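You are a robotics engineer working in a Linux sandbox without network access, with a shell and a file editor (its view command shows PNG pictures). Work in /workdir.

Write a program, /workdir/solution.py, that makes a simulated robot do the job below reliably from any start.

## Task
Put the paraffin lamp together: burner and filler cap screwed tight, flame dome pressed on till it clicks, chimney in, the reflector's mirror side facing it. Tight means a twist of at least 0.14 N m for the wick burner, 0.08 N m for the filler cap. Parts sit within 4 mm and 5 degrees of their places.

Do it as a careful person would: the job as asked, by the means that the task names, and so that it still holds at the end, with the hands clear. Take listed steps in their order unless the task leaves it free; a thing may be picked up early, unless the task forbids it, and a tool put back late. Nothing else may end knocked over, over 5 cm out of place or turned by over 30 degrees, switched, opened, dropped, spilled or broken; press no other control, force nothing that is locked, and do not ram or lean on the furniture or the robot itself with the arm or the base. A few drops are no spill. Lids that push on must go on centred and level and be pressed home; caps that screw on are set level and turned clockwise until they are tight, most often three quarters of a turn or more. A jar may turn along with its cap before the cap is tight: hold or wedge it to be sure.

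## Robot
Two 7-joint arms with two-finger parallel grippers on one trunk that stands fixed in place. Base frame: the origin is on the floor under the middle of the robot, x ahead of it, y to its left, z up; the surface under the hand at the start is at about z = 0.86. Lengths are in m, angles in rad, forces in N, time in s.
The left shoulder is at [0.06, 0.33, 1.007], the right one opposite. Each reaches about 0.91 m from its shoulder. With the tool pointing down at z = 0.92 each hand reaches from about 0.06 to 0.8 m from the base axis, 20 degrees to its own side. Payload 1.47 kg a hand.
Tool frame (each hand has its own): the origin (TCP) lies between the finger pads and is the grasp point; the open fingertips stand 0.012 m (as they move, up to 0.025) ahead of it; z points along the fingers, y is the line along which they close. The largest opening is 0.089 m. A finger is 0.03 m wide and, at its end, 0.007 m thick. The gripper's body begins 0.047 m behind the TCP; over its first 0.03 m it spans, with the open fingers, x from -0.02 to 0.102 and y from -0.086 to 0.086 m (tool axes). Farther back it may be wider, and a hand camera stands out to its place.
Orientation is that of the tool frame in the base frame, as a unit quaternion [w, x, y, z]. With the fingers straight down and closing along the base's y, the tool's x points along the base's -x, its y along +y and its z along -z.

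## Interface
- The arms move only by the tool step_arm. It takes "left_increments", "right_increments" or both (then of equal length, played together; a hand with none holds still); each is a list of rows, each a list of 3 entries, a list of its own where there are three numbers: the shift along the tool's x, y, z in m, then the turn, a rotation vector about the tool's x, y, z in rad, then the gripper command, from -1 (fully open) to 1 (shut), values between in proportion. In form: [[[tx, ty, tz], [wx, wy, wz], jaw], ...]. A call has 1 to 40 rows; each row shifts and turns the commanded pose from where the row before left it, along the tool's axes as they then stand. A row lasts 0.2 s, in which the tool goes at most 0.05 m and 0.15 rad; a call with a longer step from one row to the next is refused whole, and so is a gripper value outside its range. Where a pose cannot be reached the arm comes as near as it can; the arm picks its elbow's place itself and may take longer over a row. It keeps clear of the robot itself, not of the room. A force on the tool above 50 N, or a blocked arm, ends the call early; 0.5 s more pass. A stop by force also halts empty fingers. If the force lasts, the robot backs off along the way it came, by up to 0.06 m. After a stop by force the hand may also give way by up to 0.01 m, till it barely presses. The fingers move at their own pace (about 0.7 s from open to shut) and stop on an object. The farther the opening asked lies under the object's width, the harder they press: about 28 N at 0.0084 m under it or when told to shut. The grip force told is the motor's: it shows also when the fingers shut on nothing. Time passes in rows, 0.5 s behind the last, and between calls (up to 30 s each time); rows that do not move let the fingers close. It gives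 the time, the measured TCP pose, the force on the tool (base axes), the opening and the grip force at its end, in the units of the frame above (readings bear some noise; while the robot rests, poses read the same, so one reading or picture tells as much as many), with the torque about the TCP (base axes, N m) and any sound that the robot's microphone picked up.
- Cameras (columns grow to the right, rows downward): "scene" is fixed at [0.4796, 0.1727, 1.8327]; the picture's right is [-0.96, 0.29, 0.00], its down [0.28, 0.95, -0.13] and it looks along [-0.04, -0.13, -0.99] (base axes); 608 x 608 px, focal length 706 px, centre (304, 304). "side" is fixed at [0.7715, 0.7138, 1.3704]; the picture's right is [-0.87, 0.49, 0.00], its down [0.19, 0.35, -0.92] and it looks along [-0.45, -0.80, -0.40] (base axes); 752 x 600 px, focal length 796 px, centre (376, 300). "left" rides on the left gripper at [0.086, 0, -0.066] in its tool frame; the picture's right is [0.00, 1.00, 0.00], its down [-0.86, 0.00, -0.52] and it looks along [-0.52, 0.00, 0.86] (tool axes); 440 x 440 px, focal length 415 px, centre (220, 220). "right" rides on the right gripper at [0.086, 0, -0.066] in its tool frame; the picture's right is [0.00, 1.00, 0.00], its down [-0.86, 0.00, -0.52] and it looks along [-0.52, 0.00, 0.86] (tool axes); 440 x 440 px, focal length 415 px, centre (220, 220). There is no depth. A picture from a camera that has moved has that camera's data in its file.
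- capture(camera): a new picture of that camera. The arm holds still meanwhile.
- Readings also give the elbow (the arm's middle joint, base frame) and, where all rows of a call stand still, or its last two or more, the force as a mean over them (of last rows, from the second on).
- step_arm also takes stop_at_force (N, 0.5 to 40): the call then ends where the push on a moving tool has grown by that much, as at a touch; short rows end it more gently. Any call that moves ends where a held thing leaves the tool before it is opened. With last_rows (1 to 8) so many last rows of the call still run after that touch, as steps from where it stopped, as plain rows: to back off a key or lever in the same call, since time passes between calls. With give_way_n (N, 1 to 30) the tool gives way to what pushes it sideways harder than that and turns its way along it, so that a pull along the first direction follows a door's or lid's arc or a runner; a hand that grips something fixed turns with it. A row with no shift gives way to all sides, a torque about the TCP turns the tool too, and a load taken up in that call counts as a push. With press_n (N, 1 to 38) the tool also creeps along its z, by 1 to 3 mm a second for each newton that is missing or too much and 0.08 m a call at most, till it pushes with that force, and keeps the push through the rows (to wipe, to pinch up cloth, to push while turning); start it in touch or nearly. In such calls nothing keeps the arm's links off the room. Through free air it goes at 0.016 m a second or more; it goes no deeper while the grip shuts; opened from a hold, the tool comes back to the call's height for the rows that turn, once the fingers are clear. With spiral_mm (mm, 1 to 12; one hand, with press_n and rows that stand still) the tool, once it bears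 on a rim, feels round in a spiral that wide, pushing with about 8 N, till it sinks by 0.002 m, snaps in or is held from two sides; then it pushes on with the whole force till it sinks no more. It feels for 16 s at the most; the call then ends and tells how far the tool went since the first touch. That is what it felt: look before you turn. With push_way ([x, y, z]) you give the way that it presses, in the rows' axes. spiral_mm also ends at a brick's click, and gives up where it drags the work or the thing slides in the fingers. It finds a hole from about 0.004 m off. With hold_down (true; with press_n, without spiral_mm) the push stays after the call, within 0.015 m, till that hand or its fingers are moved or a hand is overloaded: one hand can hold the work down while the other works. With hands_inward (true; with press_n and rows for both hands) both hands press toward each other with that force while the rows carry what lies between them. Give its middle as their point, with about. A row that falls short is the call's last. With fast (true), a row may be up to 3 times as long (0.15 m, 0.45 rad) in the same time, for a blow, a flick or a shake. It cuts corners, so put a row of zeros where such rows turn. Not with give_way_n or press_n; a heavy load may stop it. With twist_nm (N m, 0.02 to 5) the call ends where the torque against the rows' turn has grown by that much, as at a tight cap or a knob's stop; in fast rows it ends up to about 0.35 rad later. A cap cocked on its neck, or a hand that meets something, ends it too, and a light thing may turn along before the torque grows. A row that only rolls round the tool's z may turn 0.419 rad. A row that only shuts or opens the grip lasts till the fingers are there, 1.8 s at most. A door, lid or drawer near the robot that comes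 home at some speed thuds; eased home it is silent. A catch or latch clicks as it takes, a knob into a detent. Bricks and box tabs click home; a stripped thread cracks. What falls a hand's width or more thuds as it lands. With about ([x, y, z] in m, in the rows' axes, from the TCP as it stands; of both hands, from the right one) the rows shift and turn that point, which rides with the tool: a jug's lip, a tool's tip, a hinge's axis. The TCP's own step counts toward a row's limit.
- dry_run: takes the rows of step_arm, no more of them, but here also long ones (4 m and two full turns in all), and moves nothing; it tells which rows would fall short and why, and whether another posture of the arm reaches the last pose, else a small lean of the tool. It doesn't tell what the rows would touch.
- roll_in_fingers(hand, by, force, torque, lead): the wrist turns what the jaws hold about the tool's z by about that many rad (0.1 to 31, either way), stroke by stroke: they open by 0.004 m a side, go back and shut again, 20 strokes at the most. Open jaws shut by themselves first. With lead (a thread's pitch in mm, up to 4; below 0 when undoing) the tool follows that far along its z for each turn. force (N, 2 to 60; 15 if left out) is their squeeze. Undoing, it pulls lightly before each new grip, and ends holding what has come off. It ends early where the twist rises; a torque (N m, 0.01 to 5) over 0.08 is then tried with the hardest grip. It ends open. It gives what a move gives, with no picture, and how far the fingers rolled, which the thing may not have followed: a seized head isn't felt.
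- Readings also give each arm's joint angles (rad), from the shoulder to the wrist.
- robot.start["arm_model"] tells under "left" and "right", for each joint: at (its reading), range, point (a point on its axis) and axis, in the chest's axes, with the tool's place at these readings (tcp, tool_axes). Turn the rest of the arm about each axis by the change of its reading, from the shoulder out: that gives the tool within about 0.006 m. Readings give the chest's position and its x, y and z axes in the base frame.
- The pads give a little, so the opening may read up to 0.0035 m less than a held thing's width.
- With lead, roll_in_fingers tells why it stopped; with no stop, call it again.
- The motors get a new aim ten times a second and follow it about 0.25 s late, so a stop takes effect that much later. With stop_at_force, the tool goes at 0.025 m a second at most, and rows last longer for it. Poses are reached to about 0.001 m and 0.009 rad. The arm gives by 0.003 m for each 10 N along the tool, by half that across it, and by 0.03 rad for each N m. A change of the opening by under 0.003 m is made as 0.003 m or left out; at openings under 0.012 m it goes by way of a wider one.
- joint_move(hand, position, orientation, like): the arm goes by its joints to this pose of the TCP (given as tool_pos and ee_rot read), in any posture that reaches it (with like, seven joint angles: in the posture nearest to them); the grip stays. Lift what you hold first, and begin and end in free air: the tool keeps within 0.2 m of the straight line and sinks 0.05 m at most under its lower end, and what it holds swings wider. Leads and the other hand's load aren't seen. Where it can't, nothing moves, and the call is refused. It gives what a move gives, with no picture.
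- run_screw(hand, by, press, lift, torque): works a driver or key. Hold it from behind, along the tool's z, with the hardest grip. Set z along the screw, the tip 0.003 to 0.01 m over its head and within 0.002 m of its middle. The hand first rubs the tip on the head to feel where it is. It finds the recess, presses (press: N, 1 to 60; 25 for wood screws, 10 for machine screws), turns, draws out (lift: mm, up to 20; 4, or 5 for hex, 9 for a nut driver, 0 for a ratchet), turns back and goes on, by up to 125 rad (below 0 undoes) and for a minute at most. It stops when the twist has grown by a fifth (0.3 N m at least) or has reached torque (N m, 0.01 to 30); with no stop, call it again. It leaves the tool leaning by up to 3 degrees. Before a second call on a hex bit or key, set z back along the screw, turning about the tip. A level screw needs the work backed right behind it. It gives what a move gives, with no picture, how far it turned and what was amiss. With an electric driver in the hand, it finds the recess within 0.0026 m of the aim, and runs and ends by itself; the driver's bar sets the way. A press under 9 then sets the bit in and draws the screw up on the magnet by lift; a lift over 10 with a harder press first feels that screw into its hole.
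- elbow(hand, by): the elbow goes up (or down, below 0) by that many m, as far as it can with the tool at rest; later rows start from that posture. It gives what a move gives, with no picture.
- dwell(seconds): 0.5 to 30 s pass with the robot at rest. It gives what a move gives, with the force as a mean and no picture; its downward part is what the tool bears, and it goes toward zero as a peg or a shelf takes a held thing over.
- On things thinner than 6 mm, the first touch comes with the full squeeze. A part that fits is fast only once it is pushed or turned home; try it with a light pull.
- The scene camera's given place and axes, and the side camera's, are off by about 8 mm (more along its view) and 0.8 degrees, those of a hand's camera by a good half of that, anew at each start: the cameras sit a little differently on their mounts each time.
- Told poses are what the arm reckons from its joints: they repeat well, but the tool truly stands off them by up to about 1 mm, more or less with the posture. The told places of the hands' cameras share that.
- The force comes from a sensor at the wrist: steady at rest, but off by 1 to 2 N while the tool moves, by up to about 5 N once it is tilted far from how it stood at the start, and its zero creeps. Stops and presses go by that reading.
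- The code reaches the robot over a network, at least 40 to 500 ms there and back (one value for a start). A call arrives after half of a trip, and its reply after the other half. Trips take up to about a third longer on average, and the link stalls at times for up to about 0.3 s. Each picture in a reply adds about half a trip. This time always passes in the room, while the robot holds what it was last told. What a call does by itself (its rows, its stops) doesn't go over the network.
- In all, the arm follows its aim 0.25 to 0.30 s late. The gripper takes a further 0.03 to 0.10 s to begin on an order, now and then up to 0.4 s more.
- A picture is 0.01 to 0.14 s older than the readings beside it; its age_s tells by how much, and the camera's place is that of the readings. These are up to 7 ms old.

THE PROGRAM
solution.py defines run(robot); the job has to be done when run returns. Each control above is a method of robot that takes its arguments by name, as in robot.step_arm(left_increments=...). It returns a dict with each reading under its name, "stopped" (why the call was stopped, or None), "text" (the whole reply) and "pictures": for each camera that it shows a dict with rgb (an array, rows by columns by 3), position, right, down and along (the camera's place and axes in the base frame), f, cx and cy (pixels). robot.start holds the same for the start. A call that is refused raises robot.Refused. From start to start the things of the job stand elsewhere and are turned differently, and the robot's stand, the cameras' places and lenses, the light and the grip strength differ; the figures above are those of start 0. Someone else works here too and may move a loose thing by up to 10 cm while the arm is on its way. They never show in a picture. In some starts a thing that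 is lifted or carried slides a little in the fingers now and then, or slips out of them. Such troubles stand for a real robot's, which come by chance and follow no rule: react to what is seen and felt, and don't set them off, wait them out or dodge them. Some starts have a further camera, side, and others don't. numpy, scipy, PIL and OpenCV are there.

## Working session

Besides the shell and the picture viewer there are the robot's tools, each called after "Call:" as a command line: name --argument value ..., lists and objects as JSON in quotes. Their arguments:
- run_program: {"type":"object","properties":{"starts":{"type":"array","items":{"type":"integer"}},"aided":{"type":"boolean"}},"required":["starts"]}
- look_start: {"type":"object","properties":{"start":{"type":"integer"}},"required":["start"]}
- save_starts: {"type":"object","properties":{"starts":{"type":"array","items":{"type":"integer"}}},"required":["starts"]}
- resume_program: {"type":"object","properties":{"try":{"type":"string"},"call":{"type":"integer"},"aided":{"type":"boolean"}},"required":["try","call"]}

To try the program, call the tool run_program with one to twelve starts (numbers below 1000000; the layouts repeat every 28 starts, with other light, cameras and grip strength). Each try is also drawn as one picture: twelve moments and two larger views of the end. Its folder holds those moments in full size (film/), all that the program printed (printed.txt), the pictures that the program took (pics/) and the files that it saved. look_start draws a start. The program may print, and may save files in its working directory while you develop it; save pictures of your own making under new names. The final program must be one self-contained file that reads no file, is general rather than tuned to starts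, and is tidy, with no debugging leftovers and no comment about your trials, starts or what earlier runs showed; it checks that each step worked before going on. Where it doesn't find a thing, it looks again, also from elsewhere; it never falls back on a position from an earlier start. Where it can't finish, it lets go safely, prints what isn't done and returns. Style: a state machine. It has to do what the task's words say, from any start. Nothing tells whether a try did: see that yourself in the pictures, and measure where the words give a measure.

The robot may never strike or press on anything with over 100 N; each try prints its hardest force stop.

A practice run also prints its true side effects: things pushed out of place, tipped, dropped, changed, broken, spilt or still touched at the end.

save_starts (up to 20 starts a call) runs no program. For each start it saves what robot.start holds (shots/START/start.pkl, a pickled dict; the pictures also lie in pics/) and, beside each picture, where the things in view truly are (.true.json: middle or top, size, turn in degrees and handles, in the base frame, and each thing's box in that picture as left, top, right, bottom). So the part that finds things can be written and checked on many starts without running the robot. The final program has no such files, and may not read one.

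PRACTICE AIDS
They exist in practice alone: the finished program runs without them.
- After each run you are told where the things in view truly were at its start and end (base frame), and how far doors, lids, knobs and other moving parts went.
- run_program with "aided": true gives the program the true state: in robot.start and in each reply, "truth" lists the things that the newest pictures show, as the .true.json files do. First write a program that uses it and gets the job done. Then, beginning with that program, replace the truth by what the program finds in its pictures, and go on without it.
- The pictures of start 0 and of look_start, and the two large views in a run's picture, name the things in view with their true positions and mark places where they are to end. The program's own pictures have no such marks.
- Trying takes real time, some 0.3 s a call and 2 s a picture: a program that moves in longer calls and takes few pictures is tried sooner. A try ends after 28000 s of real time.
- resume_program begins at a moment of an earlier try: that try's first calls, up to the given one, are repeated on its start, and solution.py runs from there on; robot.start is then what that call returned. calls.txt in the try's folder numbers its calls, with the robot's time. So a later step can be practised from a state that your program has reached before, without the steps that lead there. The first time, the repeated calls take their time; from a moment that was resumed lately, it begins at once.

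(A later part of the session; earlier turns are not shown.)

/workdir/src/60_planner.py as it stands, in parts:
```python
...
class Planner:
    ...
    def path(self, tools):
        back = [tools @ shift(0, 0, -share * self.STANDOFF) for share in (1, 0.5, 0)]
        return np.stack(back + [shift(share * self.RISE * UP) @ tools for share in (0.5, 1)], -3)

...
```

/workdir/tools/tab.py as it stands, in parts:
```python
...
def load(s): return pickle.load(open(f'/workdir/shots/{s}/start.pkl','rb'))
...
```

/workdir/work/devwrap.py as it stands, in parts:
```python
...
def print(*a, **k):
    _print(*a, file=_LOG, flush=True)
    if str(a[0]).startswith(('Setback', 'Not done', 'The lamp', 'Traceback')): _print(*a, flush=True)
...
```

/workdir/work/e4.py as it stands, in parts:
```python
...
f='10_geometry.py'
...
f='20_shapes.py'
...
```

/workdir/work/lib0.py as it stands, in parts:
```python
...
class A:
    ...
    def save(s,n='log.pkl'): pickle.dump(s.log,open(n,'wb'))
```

View /workdir/runs/024_start136/film.png

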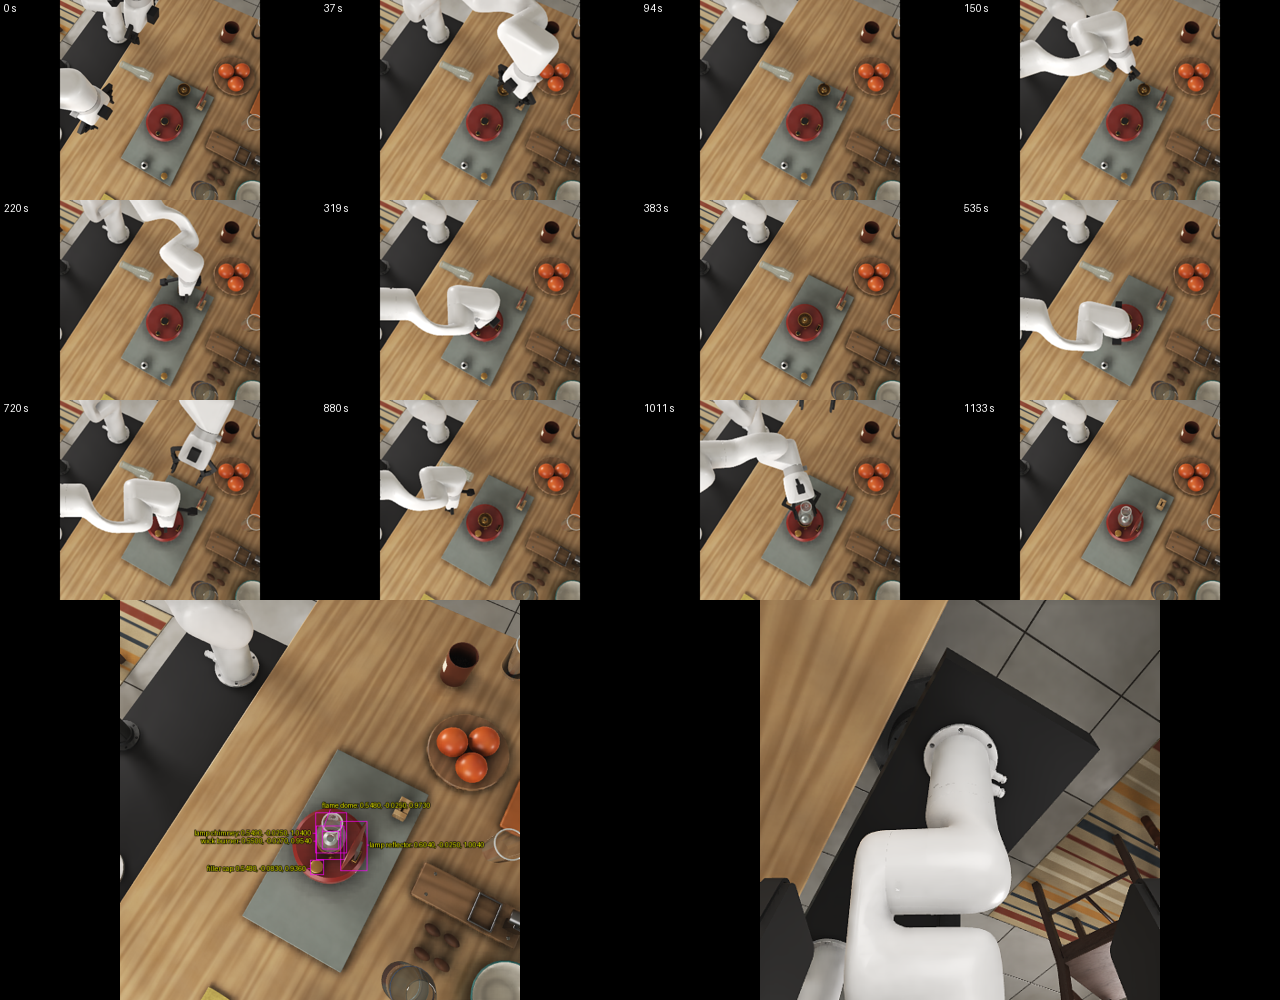

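```bash
cd /workdir && python - <<'E'
import glob,os
from PIL import Image, ImageDraw
W=Image.new('RGB',(440*4,440*3))
for k,d in enumerate(sorted(glob.glob('runs/024_start*'))):
    fs=[f for f in sorted(glob.glob(d+'/pics/*')) if f.endswith(('.png','.jpg')) and 'scene' not in f and 'side' not in f]
    im=Image.open(fs[-1]).convert('RGB').resize((440,440)); ImageDraw.Draw(im).text((4,4),d[-3:]+' '+os.path.basename(fs[-1]),fill=(255,255,0))
    W.paste(im,(440*(k%4),440*(k//4)))
W.save('work/end024.png')
E
ls runs/024_start136/pics | grep -v json | tr '\n' ' '; sed -n 290,450p runs/024_start136/calls.txt | awk '{printf "%s:%s:%s ", $1,$2,$4}'; cat work/devwrap.py
```

```text
000_left.png 000_right.png 000_scene.png 000_side.png 006_scene.png 007_left.png 008_right.png 013_left.png 018_left.png 022_left.png 026_left.png 033_right.png 038_right.png 042_right.png 045_right.png 049_right.png 053_right.png 058_scene.png 063_right.png 067_right.png 072_right.png 078_right.png 083_right.png 088_right.png 092_right.png 095_right.png 100_right.png 105_right.png 114_left.png 126_left.png 132_right.png 138_right.png 151_right.png 189_right.png 193_right.png 198_scene.png 204_right.png 213_right.png 221_left.png 229_left.png 240_right.png 302_right.png 306_right.png 310_scene.png 316_right.png 325_right.png 330_left.png 334_left.png 351_right.png 355_left.png 361_left.png 379_right.png 382_left.png 387_left.png 405_right.png 408_left.png 412_left.png 429_right.png 432_left.png 438_left.png 453_scene.png 459_right.png 463_right.png 467_right.png 471_right.png 481_right.png 485_left.png 489_left.png 501_right.png 514_right.png 518_right.png 522_scene.png 528_right.png 538_right.png 541_left.png 544_left.png 559_left.png 564_left.png 568_scene.png 573_left.png 582_left.png 587_right.png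 591_right.png 605_left.png 609_left.png 290:648.9:capture 291:651.5:joint_move 292:653.9:joint_move 293:655.0:dwell 294:655.0:capture 295:661.7:step_arm 296:665.2:step_arm 297:666.1:step_arm 298:667.3:step_arm 299:668.2:step_arm 300:669.6:step_arm 301:670.5:step_arm 302:671.7:step_arm 303:672.7:step_arm 304:674.0:step_arm 305:674.9:step_arm 306:676.3:step_arm 307:677.1:step_arm 308:678.5:step_arm 309:679.9:step_arm 310:681.0:dwell 311:681.1:capture 312:682.4:joint_move 313:683.5:dwell 314:683.6:capture 315:686.8:joint_move 316:688.8:joint_move 317:691.7:joint_move 318:693.7:joint_move 319:694.8:dwell 320:694.9:capture 321:701.6:step_arm 322:705.0:step_arm 323:705.8:step_arm 324:707.2:step_arm 325:708.0:step_arm 326:709.4:step_arm 327:710.2:step_arm 328:711.6:step_arm 329:712.5:step_arm 330:713.8:step_arm 331:714.7:step_arm 332:716.0:step_arm 333:716.9:step_arm 334:718.3:step_arm 335:719.7:step_arm 336:720.8:dwell 337:720.9:capture 338:722.5:joint_move 339:723.6:dwell 340:723.7:capture 341:727.3:joint_move 342:729.2:joint_move 343:730.9:joint_move 344:731.9:dwell 345:732.0:capture 346:738.6:step_arm 347:741.9:step_arm 348:742.7:step_arm 349:744.1:step_arm 350:745.0:step_arm 351:746.6:step_arm 352:747.4:step_arm 353:748.8:step_arm 354:749.6:step_arm 355:751.1:step_arm 356:751.9:step_arm 357:753.4:step_arm 358:754.2:step_arm 359:755.6:step_arm 360:757.0:step_arm 361:758.1:dwell 362:758.2:capture 363:759.7:joint_move 364:760.8:dwell 365:760.9:capture 366:764.2:joint_move 367:765.8:joint_move 368:766.9:dwell 369:767.0:capture 370:773.5:step_arm 371:776.9:step_arm 372:777.7:step_arm 373:779.1:step_arm 374:779.9:step_arm 375:781.4:step_arm 376:782.3:step_arm 377:783.5:step_arm 378:784.5:step_arm 379:785.9:step_arm 380:786.7:step_arm 381:788.2:step_arm 382:789.0:step_arm 383:790.4:step_arm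 384:791.8:step_arm 385:792.9:dwell 386:793.0:capture 387:794.3:joint_move 388:795.4:dwell 389:795.4:capture 390:798.0:joint_move 391:799.9:joint_move 392:801.3:joint_move 393:802.4:dwell 394:802.5:capture 395:810.0:joint_move 396:812.2:joint_move 397:814.2:joint_move 398:816.3:joint_move 399:817.7:joint_move 400:818.9:step_arm 401:819.8:step_arm 402:823.7:step_arm 403:824.9:step_arm 404:826.6:step_arm 405:828.1:joint_move 406:829.7:joint_move 407:832.0:joint_move 408:833.1:dwell 409:833.2:capture 410:836.3:step_arm 411:838.0:joint_move 412:839.6:joint_move 413:840.9:joint_move 414:841.9:dwell 415:842.0:capture 416:846.5:joint_move 417:848.8:joint_move 418:850.0:dwell 419:850.0:capture 420:856.9:joint_move 421:859.8:joint_move 422:860.9:dwell 423:861.0:capture 424:871.5:step_arm 425:874.3:joint_move 426:875.4:dwell 427:875.5:capture 428:876.5:step_arm 429:879.8:step_arm 430:881.0:step_arm 431:882.5:step_arm 432:884.6:joint_move 433:886.4:joint_move 434:887.6:step_arm 435:888.7:dwell 436:888.8:capture 437:891.5:joint_move 438:893.5:joint_move 439:894.6:dwell 440:894.7:capture 441:897.3:joint_move 442:899.5:joint_move 443:900.6:dwell 444:900.7:capture 445:907.2:step_arm 446:911.1:step_arm 447:912.3:step_arm 448:914.0:step_arm 449:917.0:joint_move 450:919.1:joint_move 

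# ======================= development wrapper =======================
import pickle as _pk, time as _tm, traceback as _tb, os as _os
np.set_printoptions(precision=4, suppress=True, linewidth=200)
_D = dict(truth={}, n=0, job=None, log=[], t0=_tm.time())
_NAMES = {'chimney': 'lamp chimney', 'reflector': 'lamp reflector', 'tank': 'lamp tank', 'board': 'lamp board'}
_LOG = open('log.txt', 'w'); _print = print
def print(*a, **k):
    _print(*a, file=_LOG, flush=True)
    if str(a[0]).startswith(('Setback', 'Not done', 'The lamp', 'Traceback')): _print(*a, flush=True)
def _say(*a): print('%6.1f' % _D['job'].rig.reading['time_s'], *a, flush=True)
def _err(thing, pose=None):
    pose = thing.pose if pose is None else pose
    if pose is None: return 'none'
    t = _D['truth'].get(_NAMES.get(thing.name, thing.name)); c = thing.centre(pose)
    s = 'at %s tilt %.1f' % (c.round(4), np.degrees(np.arccos(np.clip(pose[2, 2], -1, 1))))
    return s + (' | err %s tt %s' % (((c - t['centre']) * 1000).round(1), t.get('tilt')) if t else '')
class _Robot:
    def __init__(s, r): s.r = r; s.start = r.start; s.Refused = r.Refused
    def __getattr__(s, k):
        f = getattr(s.r, k)
        def g(**a):
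            try: o = f(**a)
            except s.r.Refused as e: _say('   REFUSED', k, str(e)[:200]); raise
            _D['n'] += 1
            if k == 'capture':
                for t in o.get('truth') or []: _D['truth'][t['name']] = t
            if o.get('stopped') or o.get('heard'): print('%6.1f' % o['time_s'], '   #%d' % _D['n'], k, 'stop:', ('TOUCH' if 'as was asked' in str(o.get('stopped')) else 'TWIST' if 'torque grew' in str(o.get('stopped')) else o.get('stopped')), 'heard:', o.get('heard'), flush=True)
            if k != 'capture': _D['log'].append((_D['n'], k, a, {x: y for x, y in o.items() if x not in ('pictures', 'truth', 'text')}))
            else: _D['pic'] = o
            return o
        return g
def _wrap(cls, name, after):
    f = getattr(cls, name)
    def g(self, *a, **k):
        r = f(self, *a, **k)
        try: after(self, r, *a, **k)
        except Exception: _tb.print_exc()
        return r
    g.__name__ = name; setattr(cls, name, g)
def _world():
    j = _D['job']; b = j.bench
    return dict(things={t.name: dict(pose=t.pose, held=t.held, mounted=getattr(t, 'mounted', 0), fastened=getattr(t, 'fastened', 0), done=getattr(t, 'done', 0)) for t in (b.board, b.tank, *b.parts)},
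                mounts={c: m.change.copy() for c, m in j.eyes.mounts.items()}, palettes={c: (p.board, p.table) for c, p in j.eyes.palettes.items()},
                reading={x: y for x, y in j.rig.reading.items() if x not in ('pictures', 'truth', 'text')}, truth=dict(_D['truth']),
                load={h: l and (l.part.name, tuple(l.grasp)) for h, l in j.rig.load.items()})
def _looked(self, view, camera):
    view.n = _D['n']; _os.makedirs('views', exist_ok=True)
    _pk.dump(dict(n=view.n, camera=camera, state=_D.get('state'), pic=_D['pic']['pictures'][camera], **_world()), open('views/%04d.pkl' % view.n, 'wb'))
_wrap(Eyes, 'look', _looked)
_wrap(Eyes, 'calibrate', lambda s, r: (_say('  tank', _err(s.bench.tank), 'yaw %.2f' % np.degrees(rotation_vector(s.bench.tank.pose)[2])), [_say('  mount', c, (m.change * 1000).round(1)) for c, m in s.mounts.items()]))
_wrap(Eyes, 'shows', lambda s, r, p, pose, views: _say('  shows', p.name, r, [(v.n, round(float(sighting(p, pose, [v], s.bench.things([p])).agreement), 2)) for v in views], _err(p, pose)))
_wrap(Eyes, 'inspect', lambda s, r, p, pose: r or _say('  rejected', p.name, '#%d' % _D['n'], _err(p, pose)))
_wrap(Eyes, 'confirm', lambda s, r, p, h: _say('  confirm', '#%d' % _D['n'], None if r is None else (r * 1000).round(1), _err(p)))
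_wrap(Eyes, 'measure', lambda s, r, p, g, views, host: _say('  measure', round(float(r), 2), [(v.n, round(float(sighting(p, p.pose, [v], s.bench.things()).agreement), 2)) for v in views], 'misfit', (np.array(p.misfit(p.pose, host.pose @ (STAND if host is s.bench.board else p.seat))) * [1000, 1000, 57.3]).round(1), _err(p), '| tank', _err(s.bench.tank).split('|')[-1]))
_wrap(Eyes, 'is_still_there', lambda s, r, p, v: r or _say('  gone', p.name, v.n))
_wrap(Planner, 'plan', lambda s, r, p, *a, **k: _say('  plan', r and (r.hand, round(float(r.cost), 1), 'tool tilt %.0f' % np.degrees(np.arccos(-r.pick.path[2][2, 2])), 'lean %.0f' % np.degrees(np.arccos(-r.grasp.pose[2, 2])), round(r.grasp.width, 4), None if r.spot is None else r.spot[:3, 3].round(2))))
_wrap(Planner, 'clearing', lambda s, r, p: _say('  clearing', r and (r.hand, r.part.name, round(float(r.cost), 1))))
_wrap(Planner, 'stroke', lambda s, r, *a: _say('  stroke', r and (r.hand, round(float(r.span), 2))))
_wrap(Rig, 'relax', lambda s, r, h, o: _D['state'] == 'screw' and _say('  twists', [x[3][h + '_wrist_torque'][2] for x in _D['log'][-16:]]))
_wrap(Rig, 'hold', lambda s, r, h, p, w: _say('  hold', h, s.width(h), 'part in tool', (inv(s.load[h].grasp.pose)[:3, 3] * 1000).round(1), inv(s.load[h].grasp.pose)[:3, 2].round(3)))
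def _state(name):
    f = getattr(Job, name)
    def g(self):
        _D['state'] = name; _say(name.upper(), self.part and self.part.name, '#%d' % _D['n'], '(%.0f s real)' % (_tm.time() - _D['t0']))
        if name in ('choose', 'report'): _pk.dump(dict(empty=np.packbits(self.bench.clutter.empty), **_world()), open('state%04d.pkl' % _D['n'], 'wb'))
        if name == 'release': _say('  height %.1f' % (1000 * (self.part.pose[2, 3] - self.goal()[2, 3])), self.rig.force(self.hand))
        if name in _STOP and (_STOP[name] is None or self.part.name == _STOP[name]): return None
        return f(self)
    g.__name__ = name; setattr(Job, name, g)
for _n in _STATES: _state(_n)
_hop = Rig.hop
def _drop(self, hand, start, goal, splits=3):
    load = self.load[hand]
    if load and load.part.name in _STOP.get('drop', []) and _D['state'] == 'carry':
        _STOP['drop'].remove(load.part.name); _hop(self, hand, start, start + self.random.uniform(0.1, 1.0) * (goal - start))
        _say('  TEST: letting go at', self.tool(hand)[:3, 3]); self.grip(hand, self.width(hand) + 0.02); self.settle(); self.grip(hand, 0)
    return _hop(self, hand, start, goal, splits)
Rig.hop = _drop
def run(robot):
    _D['job'] = job = Job(_Robot(robot))
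    job.bench.parts.sort(key=lambda p: p.name != _STOP.get('first'))
    try: job.run()
    except Exception: print(_tb.format_exc())
    _pk.dump(_D['log'], open('calls.pkl', 'wb'))
```

View /workdir/work/end024.png

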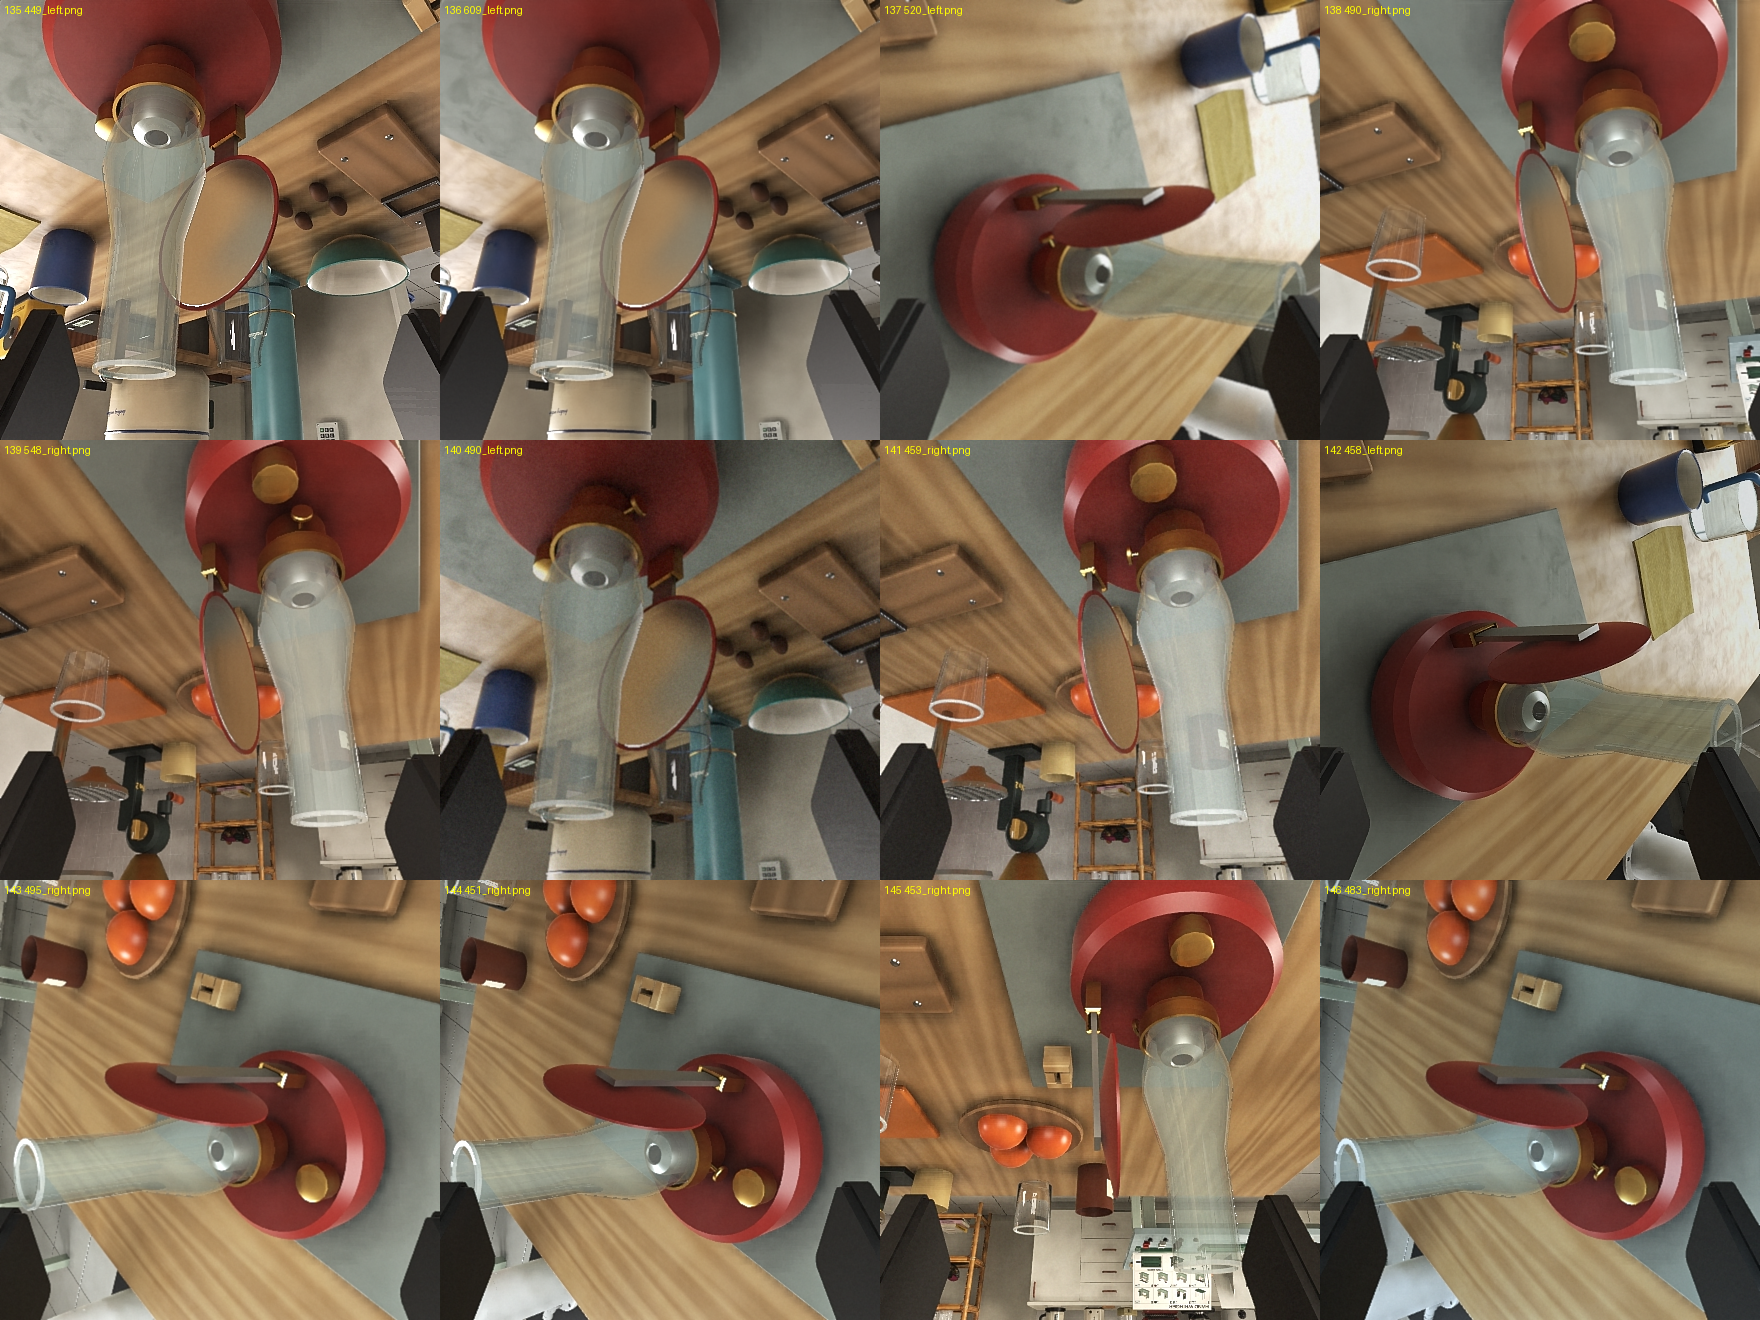

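```bash
cd /workdir && python - <<'E'
import glob,os
from PIL import Image, ImageDraw
names='316_right 325_right 330_left 334_left 351_right 355_left 361_left 382_left 471_right 481_right 485_left 489_left'.split()
W=Image.new('RGB',(440*4,440*3))
for k,n in enumerate(names):
    im=Image.open(f'runs/024_start136/pics/{n}.png').convert('RGB')
    if 'left' in n: im=im.crop((110,60,330,280))
    else: im=im.crop((80,160,360,440))
    im=im.resize((440,440),Image.LANCZOS); ImageDraw.Draw(im).text((4,4),n,fill=(255,255,0))
    W.paste(im,(440*(k%4),440*(k//4)))
W.save('work/dome136.png')
E
```

```text
(no output)
```

View /workdir/work/dome136.png

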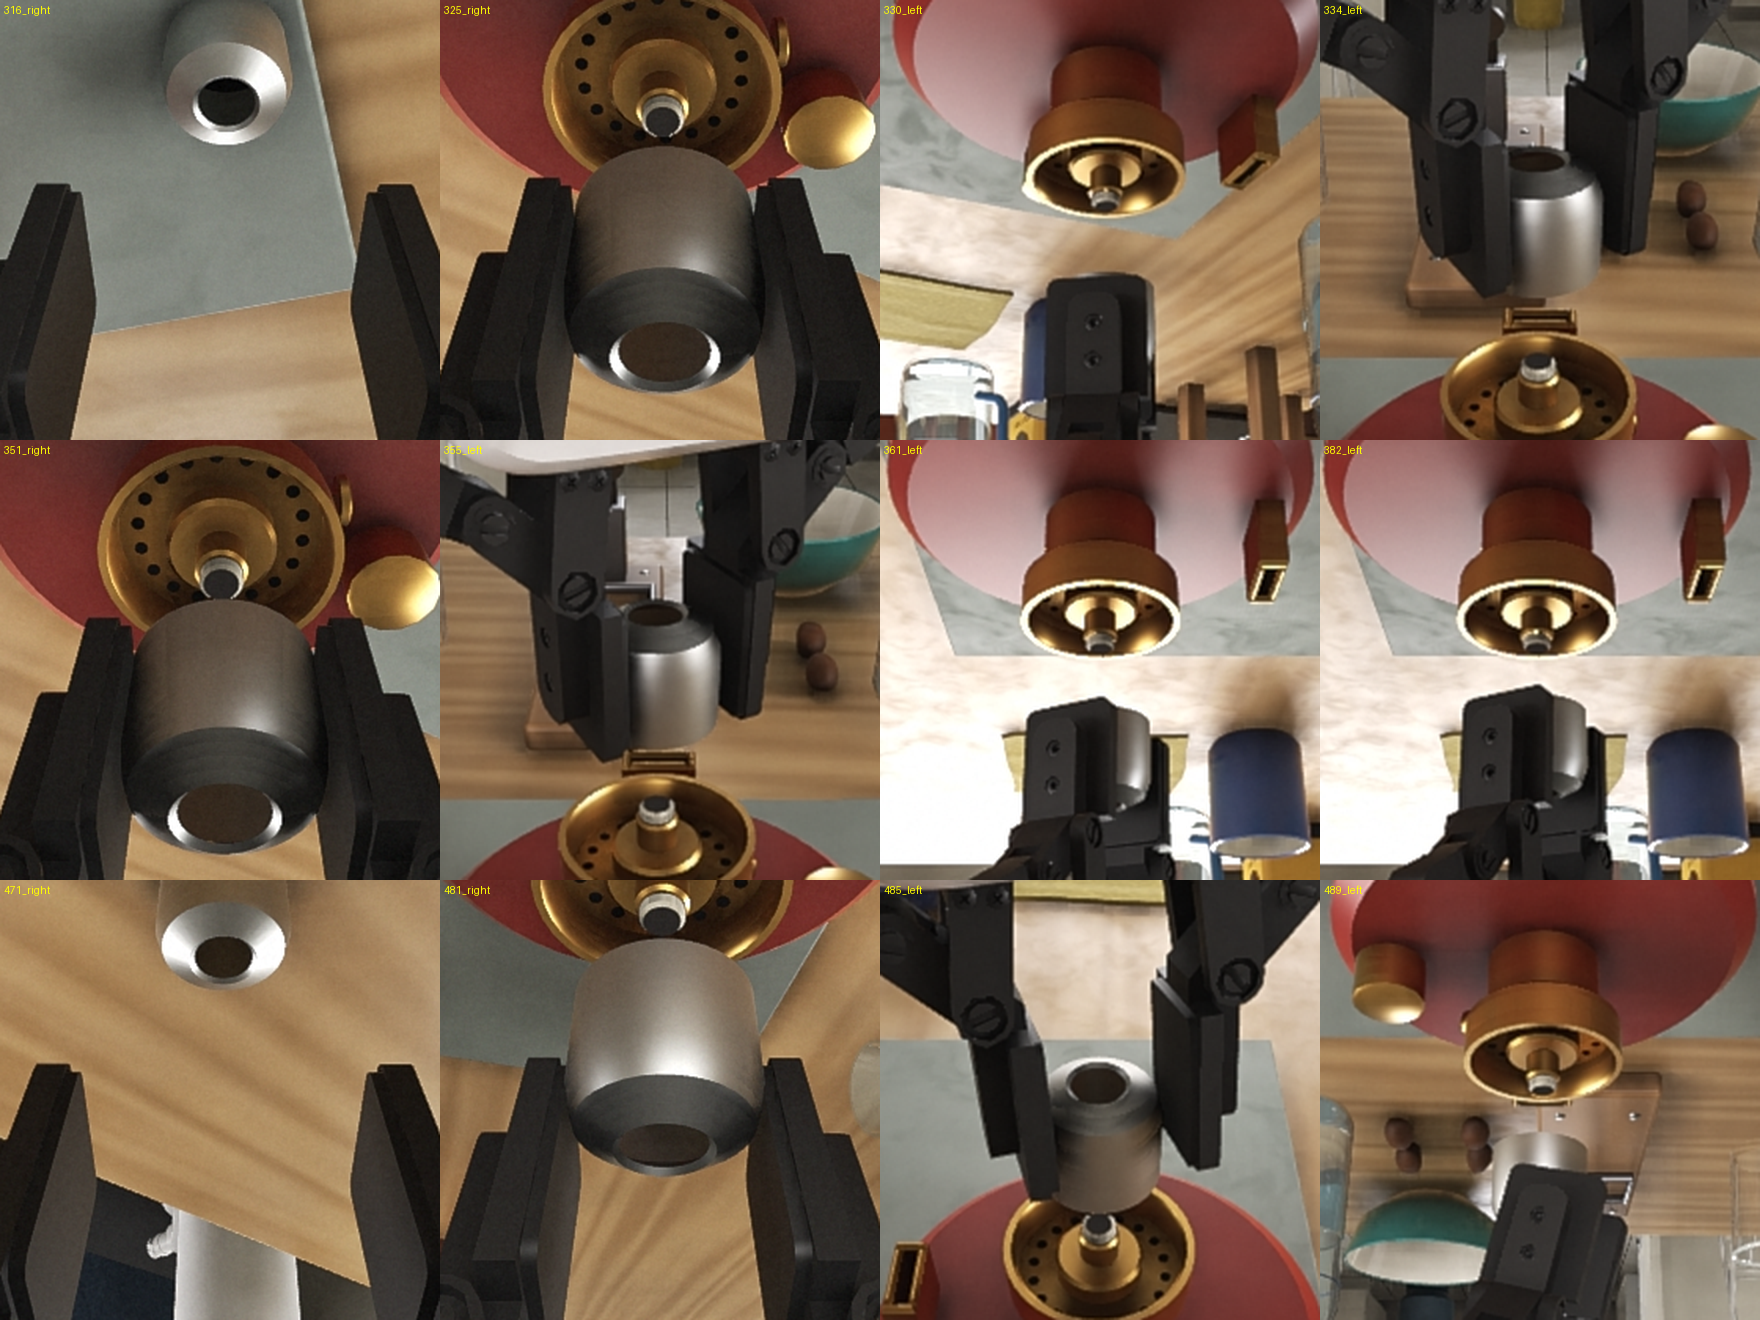

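```bash
cd /workdir && cat runs/024_start136/pics/316_right.json; echo; python - <<'E'
import json,numpy as np
np.set_printoptions(precision=4,suppress=True)
def tool(n):
    j=json.load(open(f'runs/024_start136/pics/{n}.json'))
    k=list(j)
    R=np.column_stack([j[x] for x in ('right','down','along')]) if 'right' in j else None
    Rc=np.column_stack([[0,1,0],[-0.856,0,-0.517],[-0.517,0,0.856]])
    Rt=R@Rc.T
    return np.array(j['position'])-Rt@[0.086,0,-0.066],Rt
for n in '316_right 325_right 351_right 379_right 471_right 481_right'.split():
    p,R=tool(n); print(n,p,R[:,2],'tcp+60',p+0.06*R[:,2],'tip',p+(0.06+0.0245)*R[:,2])
E
```

```text
{"position": [0.641, -0.2439, 1.036], "right": [-0.2553, -0.9669, -0.003], "down": [-0.8256, 0.2164, 0.5211], "along": [-0.5032, 0.1355, -0.8535], "f": 415.3, "cx": 220.0, "cy": 220.0, "age_s": 0.03}
316_right [ 0.5576 -0.2217  0.9704] [-0.0039  0.0041 -1.    ] tcp+60 [ 0.5574 -0.2214  0.9104] tip [ 0.5573 -0.2213  0.8859]
325_right [ 0.5476 -0.0262  1.0425] [ 0.0011 -0.0041 -1.    ] tcp+60 [ 0.5476 -0.0264  0.9825] tip [ 0.5477 -0.0265  0.958 ]
351_right [ 0.5485 -0.0263  1.0355] [ 0.0135  0.0041 -0.9999] tcp+60 [ 0.5493 -0.026   0.9755] tip [ 0.5496 -0.0259  0.951 ]
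379_right [ 0.5483 -0.0261  1.0314] [ 0.0136  0.0041 -0.9999] tcp+60 [ 0.5491 -0.0258  0.9714] tip [ 0.5494 -0.0257  0.9469]
471_right [ 0.3687 -0.0141  0.9586] [-0.1834 -0.1757 -0.9672] tcp+60 [ 0.3577 -0.0246  0.9006] tip [ 0.3532 -0.0289  0.8769]
481_right [ 0.5459 -0.0207  1.0451] [-0.0652  0.2531 -0.9652] tcp+60 [ 0.542  -0.0056  0.9872] tip [0.5404 0.0006 0.9635]
```

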